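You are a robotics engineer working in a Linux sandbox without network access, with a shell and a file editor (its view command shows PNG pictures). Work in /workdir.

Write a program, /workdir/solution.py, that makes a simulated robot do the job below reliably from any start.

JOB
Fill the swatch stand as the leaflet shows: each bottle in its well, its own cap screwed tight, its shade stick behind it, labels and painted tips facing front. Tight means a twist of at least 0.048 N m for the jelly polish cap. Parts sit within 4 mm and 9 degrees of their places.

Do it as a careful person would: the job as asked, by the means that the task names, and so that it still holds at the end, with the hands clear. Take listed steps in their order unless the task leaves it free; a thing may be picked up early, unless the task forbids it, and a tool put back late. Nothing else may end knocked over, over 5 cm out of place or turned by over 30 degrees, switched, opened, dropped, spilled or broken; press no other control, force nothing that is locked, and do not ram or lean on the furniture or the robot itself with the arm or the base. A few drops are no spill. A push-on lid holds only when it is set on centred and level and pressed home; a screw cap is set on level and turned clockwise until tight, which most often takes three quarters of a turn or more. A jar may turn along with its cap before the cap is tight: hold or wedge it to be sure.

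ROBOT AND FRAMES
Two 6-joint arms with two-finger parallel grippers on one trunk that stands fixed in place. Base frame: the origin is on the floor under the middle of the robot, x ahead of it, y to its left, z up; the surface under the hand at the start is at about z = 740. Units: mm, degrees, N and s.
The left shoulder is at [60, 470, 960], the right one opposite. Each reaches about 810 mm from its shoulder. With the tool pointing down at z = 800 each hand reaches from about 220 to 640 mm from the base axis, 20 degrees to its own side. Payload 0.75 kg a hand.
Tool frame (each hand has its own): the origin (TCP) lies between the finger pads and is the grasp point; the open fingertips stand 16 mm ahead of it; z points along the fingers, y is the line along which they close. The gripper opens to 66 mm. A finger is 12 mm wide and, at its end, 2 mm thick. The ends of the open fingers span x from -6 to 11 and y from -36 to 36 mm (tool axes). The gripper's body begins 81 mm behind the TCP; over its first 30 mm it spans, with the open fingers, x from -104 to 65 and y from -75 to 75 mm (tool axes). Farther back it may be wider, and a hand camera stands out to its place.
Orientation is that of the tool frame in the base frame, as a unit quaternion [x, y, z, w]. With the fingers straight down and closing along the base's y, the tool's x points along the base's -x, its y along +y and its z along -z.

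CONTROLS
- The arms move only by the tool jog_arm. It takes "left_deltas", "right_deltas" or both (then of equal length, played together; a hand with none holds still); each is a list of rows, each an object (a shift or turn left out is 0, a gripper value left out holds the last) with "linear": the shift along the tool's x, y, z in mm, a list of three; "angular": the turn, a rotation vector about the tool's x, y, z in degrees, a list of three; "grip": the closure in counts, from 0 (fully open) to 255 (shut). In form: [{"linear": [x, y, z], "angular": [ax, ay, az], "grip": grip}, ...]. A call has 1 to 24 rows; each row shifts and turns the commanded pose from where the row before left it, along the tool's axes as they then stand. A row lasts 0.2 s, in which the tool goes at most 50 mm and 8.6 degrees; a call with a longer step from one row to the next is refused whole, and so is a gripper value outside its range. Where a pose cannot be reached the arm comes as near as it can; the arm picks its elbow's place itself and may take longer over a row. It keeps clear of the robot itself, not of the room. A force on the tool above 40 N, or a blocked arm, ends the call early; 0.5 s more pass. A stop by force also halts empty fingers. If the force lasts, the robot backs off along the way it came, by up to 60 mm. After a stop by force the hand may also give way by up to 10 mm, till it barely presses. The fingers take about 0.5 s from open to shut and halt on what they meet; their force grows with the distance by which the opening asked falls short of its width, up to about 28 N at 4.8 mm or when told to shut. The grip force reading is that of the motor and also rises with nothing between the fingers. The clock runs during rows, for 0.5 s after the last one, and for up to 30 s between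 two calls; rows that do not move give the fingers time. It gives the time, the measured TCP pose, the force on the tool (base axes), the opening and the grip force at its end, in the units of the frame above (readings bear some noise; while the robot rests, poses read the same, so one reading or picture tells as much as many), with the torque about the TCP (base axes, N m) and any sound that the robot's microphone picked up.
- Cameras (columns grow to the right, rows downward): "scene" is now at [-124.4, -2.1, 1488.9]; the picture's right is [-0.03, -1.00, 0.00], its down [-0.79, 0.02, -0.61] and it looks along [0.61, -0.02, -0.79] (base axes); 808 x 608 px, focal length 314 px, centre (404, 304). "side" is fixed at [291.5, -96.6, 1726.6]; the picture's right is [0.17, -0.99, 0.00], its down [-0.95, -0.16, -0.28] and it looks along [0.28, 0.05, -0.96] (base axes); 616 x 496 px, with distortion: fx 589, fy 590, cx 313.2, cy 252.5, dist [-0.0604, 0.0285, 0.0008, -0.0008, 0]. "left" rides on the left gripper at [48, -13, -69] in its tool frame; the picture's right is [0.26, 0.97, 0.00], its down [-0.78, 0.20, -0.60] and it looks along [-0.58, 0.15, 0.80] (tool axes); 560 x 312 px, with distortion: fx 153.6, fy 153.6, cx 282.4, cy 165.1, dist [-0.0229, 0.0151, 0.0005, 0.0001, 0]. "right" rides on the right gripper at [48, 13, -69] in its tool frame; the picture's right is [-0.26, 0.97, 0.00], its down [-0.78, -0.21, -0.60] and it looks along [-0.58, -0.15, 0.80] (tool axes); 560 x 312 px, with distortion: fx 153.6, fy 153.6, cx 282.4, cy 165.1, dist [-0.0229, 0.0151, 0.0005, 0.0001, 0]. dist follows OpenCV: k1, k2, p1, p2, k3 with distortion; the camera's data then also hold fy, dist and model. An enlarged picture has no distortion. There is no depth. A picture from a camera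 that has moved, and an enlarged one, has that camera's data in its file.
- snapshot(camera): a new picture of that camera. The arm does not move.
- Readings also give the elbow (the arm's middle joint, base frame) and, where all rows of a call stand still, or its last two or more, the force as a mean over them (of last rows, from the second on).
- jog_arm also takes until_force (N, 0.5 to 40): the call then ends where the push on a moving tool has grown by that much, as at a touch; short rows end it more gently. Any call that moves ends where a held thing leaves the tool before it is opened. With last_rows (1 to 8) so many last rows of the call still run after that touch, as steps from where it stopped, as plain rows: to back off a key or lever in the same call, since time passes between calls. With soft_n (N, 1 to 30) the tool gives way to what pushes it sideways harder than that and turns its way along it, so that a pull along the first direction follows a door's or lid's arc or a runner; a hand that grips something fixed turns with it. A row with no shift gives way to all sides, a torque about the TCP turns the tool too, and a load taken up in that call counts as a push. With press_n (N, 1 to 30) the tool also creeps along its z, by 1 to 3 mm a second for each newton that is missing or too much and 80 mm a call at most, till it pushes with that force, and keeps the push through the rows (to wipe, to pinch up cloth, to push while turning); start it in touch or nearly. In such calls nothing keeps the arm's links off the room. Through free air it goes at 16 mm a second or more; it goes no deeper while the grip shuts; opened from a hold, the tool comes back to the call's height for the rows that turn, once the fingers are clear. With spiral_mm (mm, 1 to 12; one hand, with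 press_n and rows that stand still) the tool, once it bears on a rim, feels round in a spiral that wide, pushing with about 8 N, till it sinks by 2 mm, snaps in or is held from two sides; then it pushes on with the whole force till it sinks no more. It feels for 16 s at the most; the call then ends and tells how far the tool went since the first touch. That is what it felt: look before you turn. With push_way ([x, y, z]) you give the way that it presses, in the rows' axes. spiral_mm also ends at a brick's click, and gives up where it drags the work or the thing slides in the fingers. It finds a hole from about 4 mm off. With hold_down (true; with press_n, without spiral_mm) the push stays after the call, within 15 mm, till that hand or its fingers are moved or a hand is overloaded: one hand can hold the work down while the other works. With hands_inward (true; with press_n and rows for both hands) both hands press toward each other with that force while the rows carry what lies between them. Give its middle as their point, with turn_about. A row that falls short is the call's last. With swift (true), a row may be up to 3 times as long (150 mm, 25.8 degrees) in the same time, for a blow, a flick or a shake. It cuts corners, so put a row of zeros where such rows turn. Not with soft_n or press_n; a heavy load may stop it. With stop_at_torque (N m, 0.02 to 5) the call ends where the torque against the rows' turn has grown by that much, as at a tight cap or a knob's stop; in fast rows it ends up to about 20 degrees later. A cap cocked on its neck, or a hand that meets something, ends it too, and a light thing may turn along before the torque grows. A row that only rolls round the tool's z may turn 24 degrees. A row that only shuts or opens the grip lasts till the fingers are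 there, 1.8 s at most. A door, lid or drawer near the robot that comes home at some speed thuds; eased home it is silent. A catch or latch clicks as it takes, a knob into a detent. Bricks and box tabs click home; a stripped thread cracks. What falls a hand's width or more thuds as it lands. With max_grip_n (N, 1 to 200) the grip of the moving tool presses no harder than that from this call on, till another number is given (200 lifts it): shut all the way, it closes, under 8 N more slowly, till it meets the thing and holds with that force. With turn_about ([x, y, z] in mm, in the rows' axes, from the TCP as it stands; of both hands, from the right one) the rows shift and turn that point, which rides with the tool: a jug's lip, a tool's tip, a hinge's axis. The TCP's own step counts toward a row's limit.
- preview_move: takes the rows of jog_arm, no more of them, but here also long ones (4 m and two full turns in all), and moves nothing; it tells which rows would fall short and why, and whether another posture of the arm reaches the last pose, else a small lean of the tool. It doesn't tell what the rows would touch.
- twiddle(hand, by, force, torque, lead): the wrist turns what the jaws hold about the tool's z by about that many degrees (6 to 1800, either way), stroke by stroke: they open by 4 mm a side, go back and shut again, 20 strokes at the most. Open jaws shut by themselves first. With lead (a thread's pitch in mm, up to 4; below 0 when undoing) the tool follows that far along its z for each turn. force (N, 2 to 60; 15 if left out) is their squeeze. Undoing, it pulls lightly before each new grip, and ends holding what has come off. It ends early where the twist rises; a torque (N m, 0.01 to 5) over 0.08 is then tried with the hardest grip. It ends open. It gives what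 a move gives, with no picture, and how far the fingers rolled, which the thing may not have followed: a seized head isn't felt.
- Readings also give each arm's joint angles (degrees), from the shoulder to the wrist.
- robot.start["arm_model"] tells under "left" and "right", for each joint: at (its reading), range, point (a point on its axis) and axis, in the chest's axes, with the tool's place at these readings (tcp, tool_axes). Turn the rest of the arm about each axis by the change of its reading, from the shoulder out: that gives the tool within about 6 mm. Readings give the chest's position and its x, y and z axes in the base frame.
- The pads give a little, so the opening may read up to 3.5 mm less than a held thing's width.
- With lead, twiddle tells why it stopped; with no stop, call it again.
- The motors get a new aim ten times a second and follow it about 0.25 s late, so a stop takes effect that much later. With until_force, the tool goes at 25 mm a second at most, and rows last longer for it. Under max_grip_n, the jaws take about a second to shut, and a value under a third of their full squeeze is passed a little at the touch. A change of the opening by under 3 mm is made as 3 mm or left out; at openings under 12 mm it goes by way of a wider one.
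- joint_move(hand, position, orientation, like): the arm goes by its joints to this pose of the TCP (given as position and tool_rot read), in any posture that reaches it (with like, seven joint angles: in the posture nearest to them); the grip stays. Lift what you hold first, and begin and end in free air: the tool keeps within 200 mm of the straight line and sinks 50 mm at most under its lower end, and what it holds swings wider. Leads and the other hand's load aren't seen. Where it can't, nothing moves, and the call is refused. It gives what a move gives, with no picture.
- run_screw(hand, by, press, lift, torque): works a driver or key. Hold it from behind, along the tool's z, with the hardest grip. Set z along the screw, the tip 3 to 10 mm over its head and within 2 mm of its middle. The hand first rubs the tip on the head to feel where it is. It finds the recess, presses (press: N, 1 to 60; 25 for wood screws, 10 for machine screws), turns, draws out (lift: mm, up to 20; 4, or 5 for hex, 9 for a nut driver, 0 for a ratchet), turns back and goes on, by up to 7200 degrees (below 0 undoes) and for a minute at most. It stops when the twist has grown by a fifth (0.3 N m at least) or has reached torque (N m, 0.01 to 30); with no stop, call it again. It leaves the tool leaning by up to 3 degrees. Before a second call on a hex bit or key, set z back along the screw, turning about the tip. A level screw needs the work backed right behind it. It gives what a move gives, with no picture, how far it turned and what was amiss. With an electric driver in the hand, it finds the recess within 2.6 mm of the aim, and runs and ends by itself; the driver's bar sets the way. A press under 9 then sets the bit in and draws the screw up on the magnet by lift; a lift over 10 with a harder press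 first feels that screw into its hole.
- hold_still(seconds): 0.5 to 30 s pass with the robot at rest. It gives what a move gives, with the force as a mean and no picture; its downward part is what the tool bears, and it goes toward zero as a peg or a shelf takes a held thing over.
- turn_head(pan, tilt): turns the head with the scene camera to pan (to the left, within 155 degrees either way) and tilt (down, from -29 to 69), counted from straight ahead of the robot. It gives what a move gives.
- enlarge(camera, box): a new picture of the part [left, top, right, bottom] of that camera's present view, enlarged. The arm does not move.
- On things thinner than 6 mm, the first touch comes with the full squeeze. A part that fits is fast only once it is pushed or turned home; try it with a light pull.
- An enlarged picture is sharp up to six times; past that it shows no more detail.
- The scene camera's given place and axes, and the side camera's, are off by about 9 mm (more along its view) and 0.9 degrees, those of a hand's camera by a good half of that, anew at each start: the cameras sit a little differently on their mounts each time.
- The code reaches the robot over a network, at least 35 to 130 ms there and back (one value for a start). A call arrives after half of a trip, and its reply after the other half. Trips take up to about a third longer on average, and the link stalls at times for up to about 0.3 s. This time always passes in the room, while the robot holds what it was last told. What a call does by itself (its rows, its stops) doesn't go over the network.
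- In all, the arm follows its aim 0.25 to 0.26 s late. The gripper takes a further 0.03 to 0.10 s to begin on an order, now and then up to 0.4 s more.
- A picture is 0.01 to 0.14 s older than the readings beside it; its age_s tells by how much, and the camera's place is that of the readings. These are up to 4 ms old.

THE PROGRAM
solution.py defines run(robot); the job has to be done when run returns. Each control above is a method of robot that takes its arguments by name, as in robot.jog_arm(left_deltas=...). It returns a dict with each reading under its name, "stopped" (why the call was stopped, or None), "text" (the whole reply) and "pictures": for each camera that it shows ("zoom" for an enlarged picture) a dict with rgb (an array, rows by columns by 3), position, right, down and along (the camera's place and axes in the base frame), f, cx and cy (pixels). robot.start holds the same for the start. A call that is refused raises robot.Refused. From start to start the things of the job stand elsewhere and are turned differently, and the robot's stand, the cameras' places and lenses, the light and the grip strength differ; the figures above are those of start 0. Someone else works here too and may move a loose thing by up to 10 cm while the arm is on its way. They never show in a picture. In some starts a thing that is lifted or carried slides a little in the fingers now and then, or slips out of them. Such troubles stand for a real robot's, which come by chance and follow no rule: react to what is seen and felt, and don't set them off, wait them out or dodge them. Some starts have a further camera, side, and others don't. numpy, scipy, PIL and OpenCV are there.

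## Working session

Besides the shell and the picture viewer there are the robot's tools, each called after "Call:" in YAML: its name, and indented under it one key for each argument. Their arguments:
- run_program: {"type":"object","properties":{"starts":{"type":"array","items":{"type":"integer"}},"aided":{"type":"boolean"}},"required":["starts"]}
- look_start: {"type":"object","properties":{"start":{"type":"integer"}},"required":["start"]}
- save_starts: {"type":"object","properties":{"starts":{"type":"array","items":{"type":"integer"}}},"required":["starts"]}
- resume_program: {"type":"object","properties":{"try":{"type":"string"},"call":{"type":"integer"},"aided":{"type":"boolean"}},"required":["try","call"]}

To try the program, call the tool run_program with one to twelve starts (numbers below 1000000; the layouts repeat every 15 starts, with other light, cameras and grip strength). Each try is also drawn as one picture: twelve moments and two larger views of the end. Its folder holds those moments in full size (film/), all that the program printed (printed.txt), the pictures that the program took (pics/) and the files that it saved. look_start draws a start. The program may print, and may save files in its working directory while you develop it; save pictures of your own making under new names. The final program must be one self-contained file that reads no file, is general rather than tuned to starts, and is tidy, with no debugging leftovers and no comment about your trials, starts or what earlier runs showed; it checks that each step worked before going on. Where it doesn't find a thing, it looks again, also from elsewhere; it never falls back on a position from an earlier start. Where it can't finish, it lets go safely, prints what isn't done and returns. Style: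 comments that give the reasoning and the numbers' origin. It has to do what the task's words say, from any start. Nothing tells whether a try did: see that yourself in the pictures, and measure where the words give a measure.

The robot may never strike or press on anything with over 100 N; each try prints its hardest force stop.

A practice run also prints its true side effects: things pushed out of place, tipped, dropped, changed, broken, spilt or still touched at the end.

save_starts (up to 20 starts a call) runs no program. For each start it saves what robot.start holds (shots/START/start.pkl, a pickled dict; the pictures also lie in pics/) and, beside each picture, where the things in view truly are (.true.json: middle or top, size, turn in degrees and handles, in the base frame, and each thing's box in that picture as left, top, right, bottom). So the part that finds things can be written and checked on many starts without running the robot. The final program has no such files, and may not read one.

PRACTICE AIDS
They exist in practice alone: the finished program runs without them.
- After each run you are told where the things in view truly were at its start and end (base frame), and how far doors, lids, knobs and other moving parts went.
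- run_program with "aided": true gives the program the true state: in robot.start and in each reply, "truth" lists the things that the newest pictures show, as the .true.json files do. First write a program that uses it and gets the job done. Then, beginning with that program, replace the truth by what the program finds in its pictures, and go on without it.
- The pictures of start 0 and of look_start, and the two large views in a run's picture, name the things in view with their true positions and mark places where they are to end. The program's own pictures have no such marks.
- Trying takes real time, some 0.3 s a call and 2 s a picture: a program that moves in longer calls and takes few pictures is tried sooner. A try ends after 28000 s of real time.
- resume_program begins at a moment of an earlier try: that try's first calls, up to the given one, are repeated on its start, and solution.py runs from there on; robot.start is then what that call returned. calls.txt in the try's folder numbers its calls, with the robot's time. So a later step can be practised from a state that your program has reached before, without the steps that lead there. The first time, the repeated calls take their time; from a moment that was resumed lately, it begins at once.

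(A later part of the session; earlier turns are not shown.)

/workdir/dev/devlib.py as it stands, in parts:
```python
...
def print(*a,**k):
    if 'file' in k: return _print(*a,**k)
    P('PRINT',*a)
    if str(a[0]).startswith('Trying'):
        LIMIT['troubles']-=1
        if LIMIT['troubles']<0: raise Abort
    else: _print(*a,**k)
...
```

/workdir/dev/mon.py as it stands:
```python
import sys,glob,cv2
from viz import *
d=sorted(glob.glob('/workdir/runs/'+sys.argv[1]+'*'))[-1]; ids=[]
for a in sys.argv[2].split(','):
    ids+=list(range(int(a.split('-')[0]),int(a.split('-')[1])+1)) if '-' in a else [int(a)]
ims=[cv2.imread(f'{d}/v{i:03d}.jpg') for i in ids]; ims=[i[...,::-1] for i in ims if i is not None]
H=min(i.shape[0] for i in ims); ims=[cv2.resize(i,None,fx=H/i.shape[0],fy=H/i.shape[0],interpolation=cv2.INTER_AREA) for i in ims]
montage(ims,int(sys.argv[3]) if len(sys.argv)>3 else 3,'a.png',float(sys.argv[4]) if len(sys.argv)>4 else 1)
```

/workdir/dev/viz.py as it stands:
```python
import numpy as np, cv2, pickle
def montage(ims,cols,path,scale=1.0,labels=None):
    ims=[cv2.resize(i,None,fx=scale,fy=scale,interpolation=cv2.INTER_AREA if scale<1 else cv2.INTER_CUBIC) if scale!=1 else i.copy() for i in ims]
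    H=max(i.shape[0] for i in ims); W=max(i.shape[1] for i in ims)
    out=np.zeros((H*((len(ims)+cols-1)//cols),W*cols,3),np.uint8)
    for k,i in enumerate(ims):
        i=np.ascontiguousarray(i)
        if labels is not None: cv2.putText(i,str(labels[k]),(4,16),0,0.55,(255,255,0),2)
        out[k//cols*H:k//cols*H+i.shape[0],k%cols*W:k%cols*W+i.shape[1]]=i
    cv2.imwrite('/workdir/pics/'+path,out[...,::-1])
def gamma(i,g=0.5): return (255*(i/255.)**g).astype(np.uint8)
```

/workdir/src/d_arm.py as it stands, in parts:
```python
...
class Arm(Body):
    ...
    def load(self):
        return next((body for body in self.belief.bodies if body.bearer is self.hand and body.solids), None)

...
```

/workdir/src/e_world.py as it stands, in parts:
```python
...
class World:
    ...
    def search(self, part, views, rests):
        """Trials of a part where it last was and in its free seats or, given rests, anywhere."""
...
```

View /workdir/runs/036_start1008/film.png

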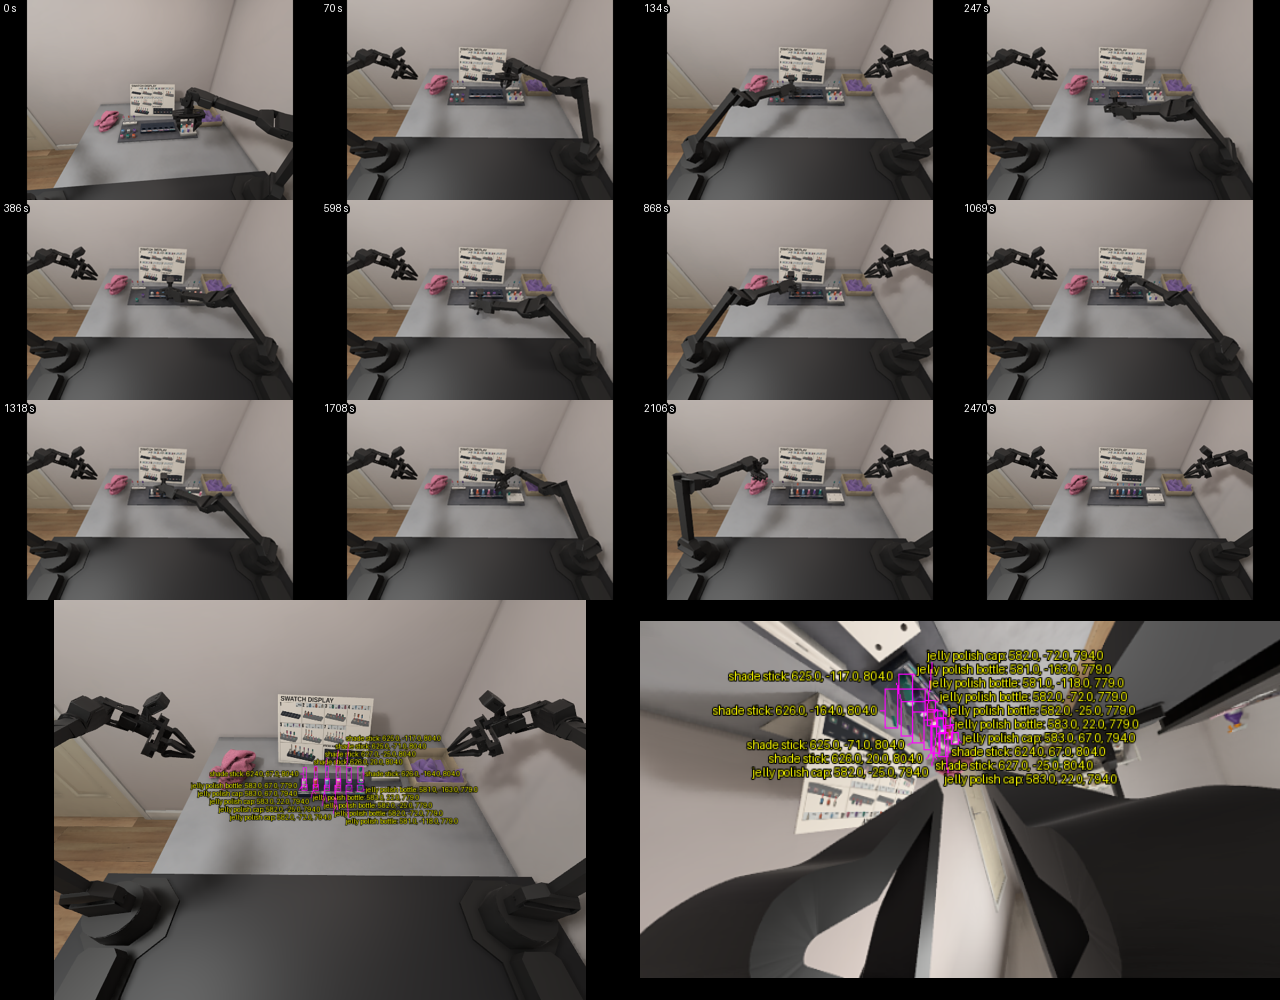

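```bash
cd /workdir && awk '/^PUT cap 01/{f=1} /^TAKE cap 02/{f=0} f' runs/036_start1006/out.txt | cut -c1-200; for k in 1005 1006 1007 1008; do echo $k; grep -E "^ strokes|twist|^ plan.*final" runs/036_start$k/out.txt | awk '/plan/{p=$0} /strokes/{printf "\n%s %s %s %s: ",$2,$4,$5,$6} /twist/{printf "%s ",$2}'; echo; done
```

```text
PUT cap 01 Snow  #343 clock 668 real 957 cpu 80 stand [-1.7  0.9 -0. ]
 plan right tilt 54 res 13 elbow 54 [ -1. 115.  20.   0.   0. -15.] final cpu 0.0
  held 129 130 #348 99.7. 1.2 98.68 3.4 0.90/0.67/0.90/0.73/0.89/0.72 d [ 0.5 -0.1 -0.1  0.1  1.4 -0.6] at [ -2.2 117.3  61.9   0.4  -0.2 -14.9] 
   nudge (-0.1 0.1 -1)
  held 131 132 #351 99.6. 0.2 98.68 0.3 0.88/0.79 d [ 0.4  0.2  0.1  0.1 -0.  -0.2] at [ -0.1 116.2  54.5   0.3  -0.2 -14.9] 
   nudge (-1.7 -1.5 -1) (-0.7 -0.2 -1) (0.3 -1.4 -0) (0.7 -0.5 -0) v(0.4 -0.7 -1.9) v(0.2 -0.2 -3.5)
  held 133 134 #359 98.6. 0.4 98.58 0.1 0.94/0.84 d [ 0.1  0.1 -0.1 -0.2  0.2 -0.5] at [ -0.8 114.9  47.    0.1   0.  -15.6] 
  ENTERED 11
   nudge (-0.0 1.2 -0)
  held 135 136 #362 98.5. 0.4 98.57 0.1 1.00/0.95 d [-0.   0.1 -0.   0.1  0.2  0.2] at [ -0.2 117.4  32.1   0.1  -0.1 -15.1] 
   nudge (-0.8 1.1 0) (0.2 -0.5 -0) v(0.1 -0.4 0.4) w(-0.8 -0.7 -5.2)
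  held 137 138 #368 98.5. 0.2 98.07 0.2 0.90/0.81 d [ 0.3 -0.2 -0.   0.3  0.5 -0.4] at [ -1.4 114.9  21.4   0.4  -0.1 -15.6] 
  ENTERED 9
  see 139 #371 99.6. 0.4 0.95 d [-0.3  0.   0.   0.6 -0.   1.9] at [ -0.7 115.9  21.9   0.    0.3  -0.1] 
TIGHTEN cap 01 Snow  #372 clock 721 real 1057 cpu 85 stand [-1.5  0.9 -0.1]
 strokes left tilt 36 20 -100
  see 140 #378 98.7. 0.4 0.96 d [ 0.1 -0.1  0.   0.  -0.1 -0. ] at [ -0.7 115.8  21.9  -0.    0.1  -0. ] 
   nudge (-0.9 -0.4 -0)
  see 141 #386 98.7. 0.2 0.87/0.87 d [ 0.2 -0.5  0.1  0.2 -0.3 -0.8] at [ -1.1 115.5  19.2  -0.5  -0.2   0.1] 
   nudge (-1.1 -0.0 0)
  twist 0.149 #393 15.30 13.90 [  1.4 115.3  38.1]
  see 142 #397 98.7. 0.1 0.87/0.87 d [ 0.1 -0.5  0.1  0.2 -0.6 -1. ] at [ -1.  115.   19.   -0.5  -0.1   0.1] 
   nudge (-1.3 -0.6 -1) (0.0 -0.1 -0)
  twist 0.122 #405 15.50 14.60 [  0.8 114.8  37.8]
  see 143 #408 879.7 1.7 0.96 d [-0.4 -0.3 -0.   0.3  0.2 -1.1] at [ -0.9 115.6  18.9  -0.3   0.4   0.1] 
1005

left 36 20 -100: 0.085 0.025 0.074 0.117 
right 44 80 10: -0.026 -0.004 0.011 0.041 -0.028 0.135 0.138 
right 36 90 0: 0.045 0.037 0.046 0.094 0.104 
right 36 100 -20: 0.029 0.006 0.048 0.138 0.132 
right 28 100 -20: 0.006 0.024 -0.002 0.076 0.101 
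right 20 90 -30: 0.011 0.027 0.024 0.090 0.071 0.114 0.172 
1006

left 36 20 -100: 0.149 0.122 
right 44 80 10: -0.003 0.064 0.056 -0.013 0.035 0.064 0.122 0.133 
right 36 80 10: 0.021 0.014 0.015 0.011 0.034 0.061 0.103 0.097 
right 36 90 -10: 0.030 0.059 -0.023 0.094 0.126 
right 28 90 -20: 0.006 0.032 0.060 0.070 0.161 0.111 
right 20 90 -30: 0.056 0.057 0.018 0.106 0.096 
1007

left 36 10 -90: -0.010 -0.026 0.012 0.135 0.121 
right 44 90 0: 0.003 -0.044 0.027 0.092 0.149 
right 36 90 0: 0.014 -0.009 -0.017 0.047 0.147 0.121 
right 36 100 -20: 0.021 0.039 0.024 0.183 0.133 
right 28 100 -20: -0.020 -0.030 -0.028 0.098 0.102 
right 20 90 -30: -0.016 -0.020 -0.008 0.123 0.154 
1008

left 36 0 -70: 0.038 0.021 0.017 0.052 0.054 0.051 0.095 0.087 
right 44 70 20: 0.007 -0.009 -0.022 -0.024 0.006 0.004 0.064 0.147 0.132 
right 44 80 0: -0.000 0.001 -0.003 -0.076 0.086 0.170 
right 36 80 0: -0.009 -0.017 0.003 0.014 0.089 0.124 
right 36 90 -20: -0.050 -0.005 0.017 0.024 0.125 0.116 
right 28 90 -30: -0.040 0.000 0.034 0.171 0.130 
```

```bash
cd /workdir && grep -n -B7 -A12 "fingers shut to 0" runs/036_start1006/out.txt | cut -c1-220
```

```text
557- plan left tilt 64 res 18 elbow 101 [ 84. 282. -22.  -2.   0.  -0.]  cpu 0.3
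558-  see 313 #1082 9..9. 0.4 0.85 d [ 0.1 -0.  -0.   0.1 -0.4  0.1] at [ 83.8 281.2 -21.5  -2.1   0.2  -0.5] 
559-   nudge (-1.4 -0.6 -0)
560-  see 314 #1084 ...9. 0.2 0.84 d [ 0.  -0.1  0.1 -0.   0.1  0.1] at [ 83.8 281.3 -21.5  -2.2   0.2  -0.3] 
561-   nudge (-1.3 -0.2 1)
562-  glance 315 ...9. 0.2
563-  shut 0.00 20.50
564:PRINT Trying again, since the fingers shut to 0 mm on stick 04 Blush, not to 10.
565-RECOVER  #1087 clock 2107 real 3635 cpu 166 stand [-1.6  0.4 -0.2]
566-LOOK_ROUND  #1092 clock 2114 real 3641 cpu 166 stand [-1.6  0.4 -0.2]
567-FIND #1099 [316, 317, 318] b1:20 b2:20 b3:20 b4:20 b5:20 b6:20 c1:18 c2:17 c3:17 c4:17 c5:17 c6:17 s1:18 s2:19 s3:19 s4:8 s5:8 s6:7 blocks [0. 0. 0.] [-1.3  0.  -0.3] [ 0.3  0.  -0.1] [0.5 0.  0.1] [ 1.2  0.3 -0.3]
568-TAKE stick 04 Blush  #1099 clock 2127 real 3661 cpu 171 stand [-1.3  0.  -0.3]
569- plan left tilt 65 res 19 elbow 99 [ 85. 281. -21.   3.   0.  -0.]  cpu 0.3
570-  see 319 #1104 ..... 0.0 0.82 d [ 0.1 -0.1  0.2 -0.1 -0.   0.2] at [ 84.5 281.1 -21.1   2.9   0.1   0.1] 
571-   nudge (-1.5 -0.1 0)
572-  see 320 #1106 0..9. 0.3 0.84 d [ 0.1 -0.   0.1  0.   0.1 -0.1] at [ 84.5 281.2 -21.2   2.9   0.1   0.2] 
573-   nudge (-0.2 0.0 -1)
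574-  glance 321 ...9. 0.6
575-  shut 9.40 21.90
576-  held 322 #1111 ..... 0.0 0.92 d [ 0.7 -1.4 -0.1  1.4  0.5 -0.7] at [ 86.6 282.2   6.    1.7  -0.4   0.8] 
```

```bash
cd /workdir && cat > dev/t2.py <<'E'
import re,sys,glob
for d in sorted(glob.glob('/workdir/runs/%s*'%sys.argv[1])):
    print('\n',d[-10:],end=''); on=False
    for l in open(d+'/out.txt'):
        if l.startswith(' strokes'): on=True; print('\n',l.strip()[8:],':',end=' ')
        elif l.startswith(('TAKE','LOOK')): on=False
        elif on and l.startswith('  see'): print(re.search(r' at \[(.*?)\]',l).group(1).split()[2],end=' ')
        elif on and l.startswith('  twist'): print('<%d>'%(1000*float(l.split()[1])),end=' ')
E
python dev/t2.py 036; cd dev; python mon.py 036_start1006 313,315,319,321 2 1.5
```

```text
 _start1005
 left tilt 36 20 -100 : 21.5 19.7 <85> 20. <25> 19.6 <74> 19.2 <117> 18.8 
 right tilt 44 80 10 : 21.7 21.1 20.7 <-26> 20.2 <-4> 19.8 <11> 19.4 <41> 19.2 <-28> 18.6 <135> 18.4 <138> 18.5 
 right tilt 36 90 0 : 22. 20.9 20.4 <45> 20. <37> 19.4 <46> 18.9 <94> 18.4 <104> 18.3 
 right tilt 36 100 -20 : 21.5 20.6 <29> 19.9 <6> 19.2 <48> 18.6 <138> 18.2 <132> 19.1 
 right tilt 28 100 -20 : 21.8 20.3 <6> 19.7 <24> 19.1 <-2> 18.6 <76> 18.3 <101> 19.1 
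 right tilt 20 90 -30 : 21.5 20.5 <11> 19.8 <27> 19.3 <24> 18.8 <90> 18.6 <71> 18.5 <114> 18.5 <172> 18.9 
 _start1006
 left tilt 36 20 -100 : 21.9 19.2 <149> 19. <122> 18.9 
 right tilt 44 80 10 : 21.7 21. 20.5 <-3> 20.1 <64> 19.7 <56> 19.4 <-13> 19.1 <35> 18.6 <64> 18.2 <122> 18.3 <133> 18.6 
 right tilt 36 80 10 : 21.9 20.9 20.6 <21> 20.4 <14> 19.9 <15> 19.6 <11> 19.1 <34> 18.6 <61> 18.4 <103> 18.4 <97> 18.3 
 right tilt 36 90 -10 : 21.5 20.7 20.2 <30> 19.6 <59> 19.1 <-23> 18.4 <94> 18.1 <126> 19. 
 right tilt 28 90 -20 : 21.8 20.7 <6> 20. <32> 19.5 <60> 18.9 <70> 18.5 <161> 18.5 <111> 18.8 
 right tilt 20 90 -30 : 21.8 20.2 <56> 19.7 <57> 19.1 <18> 18.6 <106> 18.4 <96> 18.8 
 _start1007
 left tilt 36 10 -90 : 21.7 19.4 19.7 <-10> 20.1 <-26> 19.5 <12> 19.1 <135> 18.6 <121> 18. 
 right tilt 44 90 0 : 21.7 20.6 20.2 <3> 19.7 <-44> 19.1 <27> 18.6 <92> 18.1 <149> 18.1 
 right tilt 36 90 0 : 21.8 20.9 20.2 <14> 19.7 <-9> 19.4 <-17> 18.8 <47> 18.3 <147> 18.3 <121> 18.9 
 right tilt 36 100 -20 : 21.6 20.5 <21> 19.8 <39> 19.1 <24> 18.3 <183> 18.1 <133> 18.9 
 right tilt 28 100 -20 : 21.9 20.2 <-20> 19.7 <-30> 19.2 <-28> 18.5 <98> 18.3 <102> 18.9 
 right tilt 20 90 -30 : 21.6 20.5 <-16> 19.7 <-20> 19.3 <-8> 18.7 <123> 18.5 <154> 18.8 
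 _start1008
 left tilt 36 0 -70 : 19.8 21.2 20.7 <38> 20.4 <21> 20.2 <17> 19.6 <52> 19.2 <54> 18.8 <51> 18.7 <95> 18.8 <87> 18.1 
 right tilt 44 70 20 : 21.9 21.3 21. 20.8 20.5 <7> 20.3 <-9> 19.9 <-22> 19.6 <-24> 19.3 <6> 19.1 <4> 18.8 <64> 18.5 <147> 18.5 <132> 18.7 
 right tilt 44 80 0 : 21.9 20.9 20.4 <0> 20. <1> 19.6 <-3> 19. <-76> 18.6 <86> 18.2 <170> 18.6 
 right tilt 36 80 0 : 21.9 21. 20.7 <-9> 20.2 <-17> 19.7 <3> 19.3 <14> 18.8 <89> 18.5 <124> 18.9 
 right tilt 36 90 -20 : 22.1 20.8 <-50> 19.9 <-5> 19.4 <17> 18.8 <24> 18.1 <125> 18.2 <116> 18.3 
 right tilt 28 90 -30 : 21.3 20.1 <-40> 19.5 <0> 18.9 <34> 18.2 <171> 17.9 <130> 18.7 
```

View /workdir/pics/a.png

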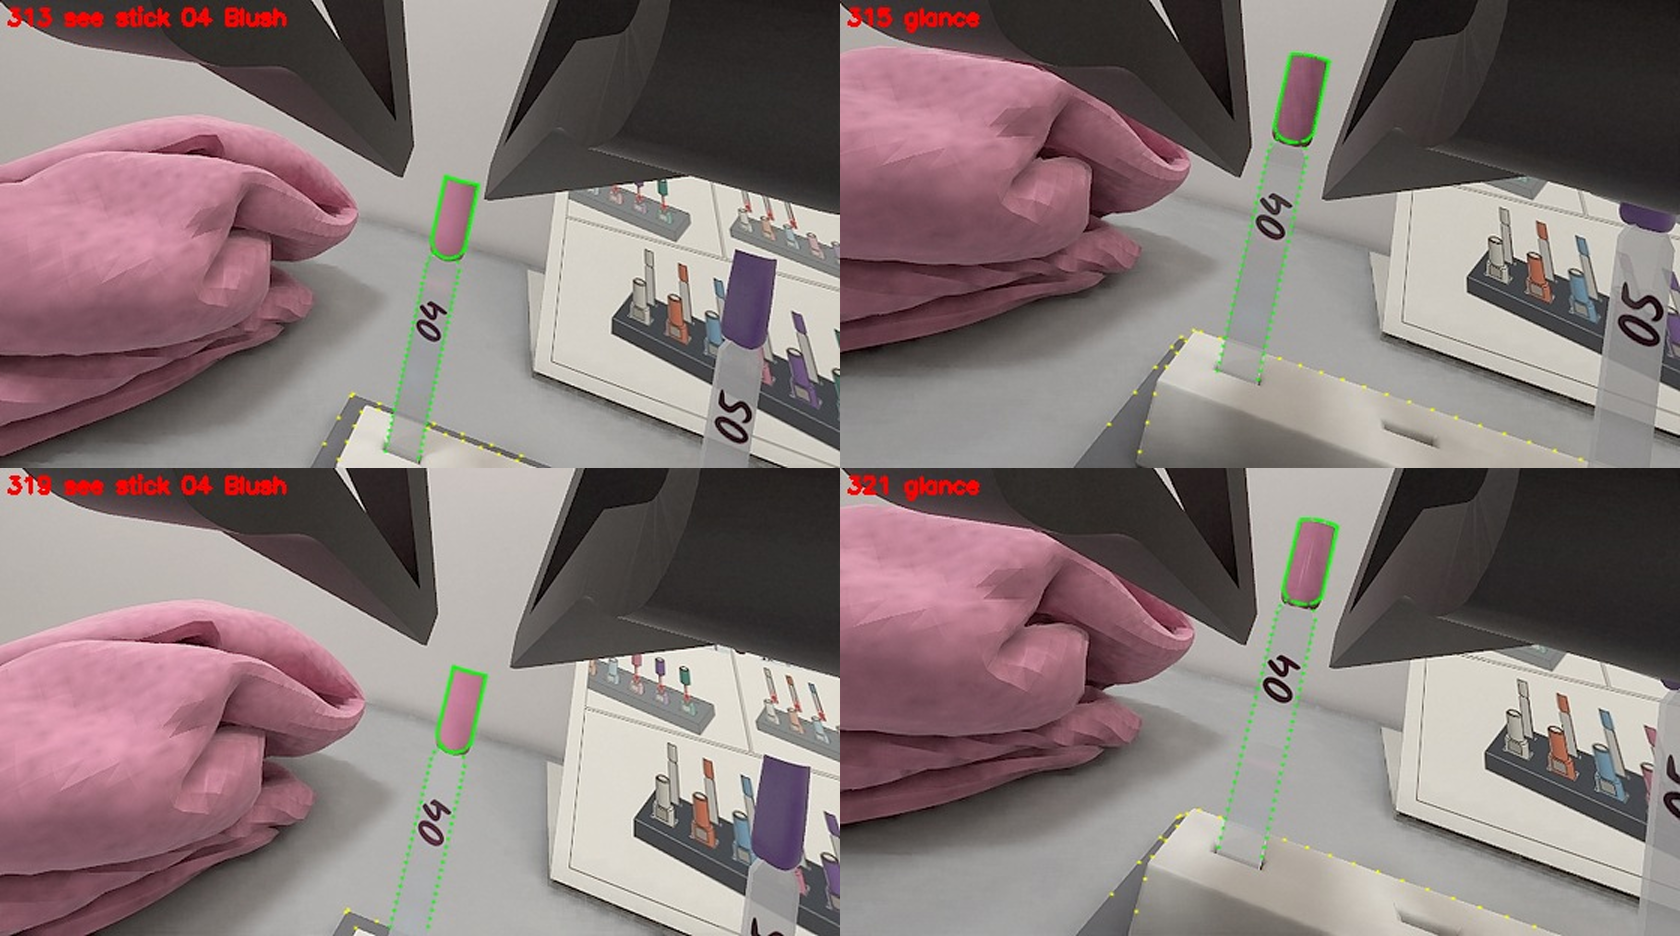

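```bash
cd /workdir && ls start0/pics shots/0 shots/0/pics; python - <<'E'
import json,glob,pickle,numpy as np
f=sorted(glob.glob('shots/0/pics/*scene*.true.json'))[0]; d=json.load(open(f)); print(type(d), d.keys() if isinstance(d,dict) else len(d)); 
t=d['things'] if isinstance(d,dict) else d
print({x['name'] for x in t}); print(t[1]); print({k:v for k,v in d.items() if k!='things'} if isinstance(d,dict) else '')
def things(t):
    if isinstance(t,dict): t=t.get('things',None) or [x for v in t.values() if isinstance(v,(list,dict)) for x in things(v)]
    return t or []
for r in ('032_start143','032_start145','032_start146'):
    f=sorted(glob.glob('runs/'+r+'/v*.pkl'))[-2]; t=things(pickle.load(open(f,'rb'))['truth'])
    print(r)
    for n in('bottle','stick'):
        print(' ',n,[(x['centre'],x.get('tilt')) for x in t if n in x['name']])
E
```

```text
shots/0:
pics
start.pkl

shots/0/pics:
000_left.json
000_left.png
000_left.true.json
000_right.json
000_right.png
000_right.true.json
000_scene.json
000_scene.png
000_scene.true.json
000_side.json
000_side.png
000_side.true.json

start0/pics:
000_left.json
000_left.png
000_right.json
000_right.png
000_scene.json
000_scene.png
000_side.json
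000_side.png
<class 'dict'> dict_keys(['time_s', 'things'])
{'shade stick', 'jelly polish cap', 'jelly polish bottle'}
{'name': 'shade stick', 'centre': [616.0, -243.0, 800.0], 'size': [11.0, 3.0, 100.0], 'yaw': -90.0, 'tilt': 2, 'foot_top_z': [750.0, 850.0]}
{'time_s': 0.0}
032_start143
  bottle [([536.0, 68.0, 779.0], 0), ([537.0, 23.0, 779.0], 0), ([536.0, -24.0, 779.0], 0), ([536.0, -70.0, 779.0], 0), ([536.0, -116.0, 779.0], 0), ([536.0, -162.0, 779.0], 0)]
  stick [([578.0, 67.0, 804.0], 3), ([582.0, 21.0, 804.0], 3), ([582.0, -25.0, 804.0], 3), ([582.0, -70.0, 804.0], 3), ([581.0, -116.0, 804.0], 3), ([580.0, -162.0, 804.0], 2)]
032_start145
  bottle [([536.0, 67.0, 779.0], 0), ([536.0, 21.0, 779.0], 0), ([535.0, -24.0, 779.0], 0), ([536.0, -71.0, 779.0], 0), ([534.0, -117.0, 779.0], 0), ([534.0, -163.0, 779.0], 0)]
  stick [([578.0, 67.0, 804.0], 2), ([581.0, 22.0, 804.0], 2), ([581.0, -24.0, 804.0], 3), ([581.0, -71.0, 804.0], 3), ([580.0, -116.0, 804.0], 3), ([580.0, -163.0, 804.0], 3)]
032_start146
  bottle [([536.0, 17.0, 779.0], 0), ([536.0, -27.0, 779.0], 0), ([535.0, -73.0, 779.0], 0), ([536.0, -119.0, 779.0], 0), ([535.0, -165.0, 779.0], 0), ([535.0, -212.0, 779.0], 0)]
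  stick [([577.0, 18.0, 804.0], 3), ([582.0, -28.0, 804.0], 3), ([578.0, -74.0, 804.0], 2), ([577.0, -120.0, 804.0], 2), ([577.0, -166.0, 804.0], 2), ([576.0, -212.0, 804.0], 3)]
```

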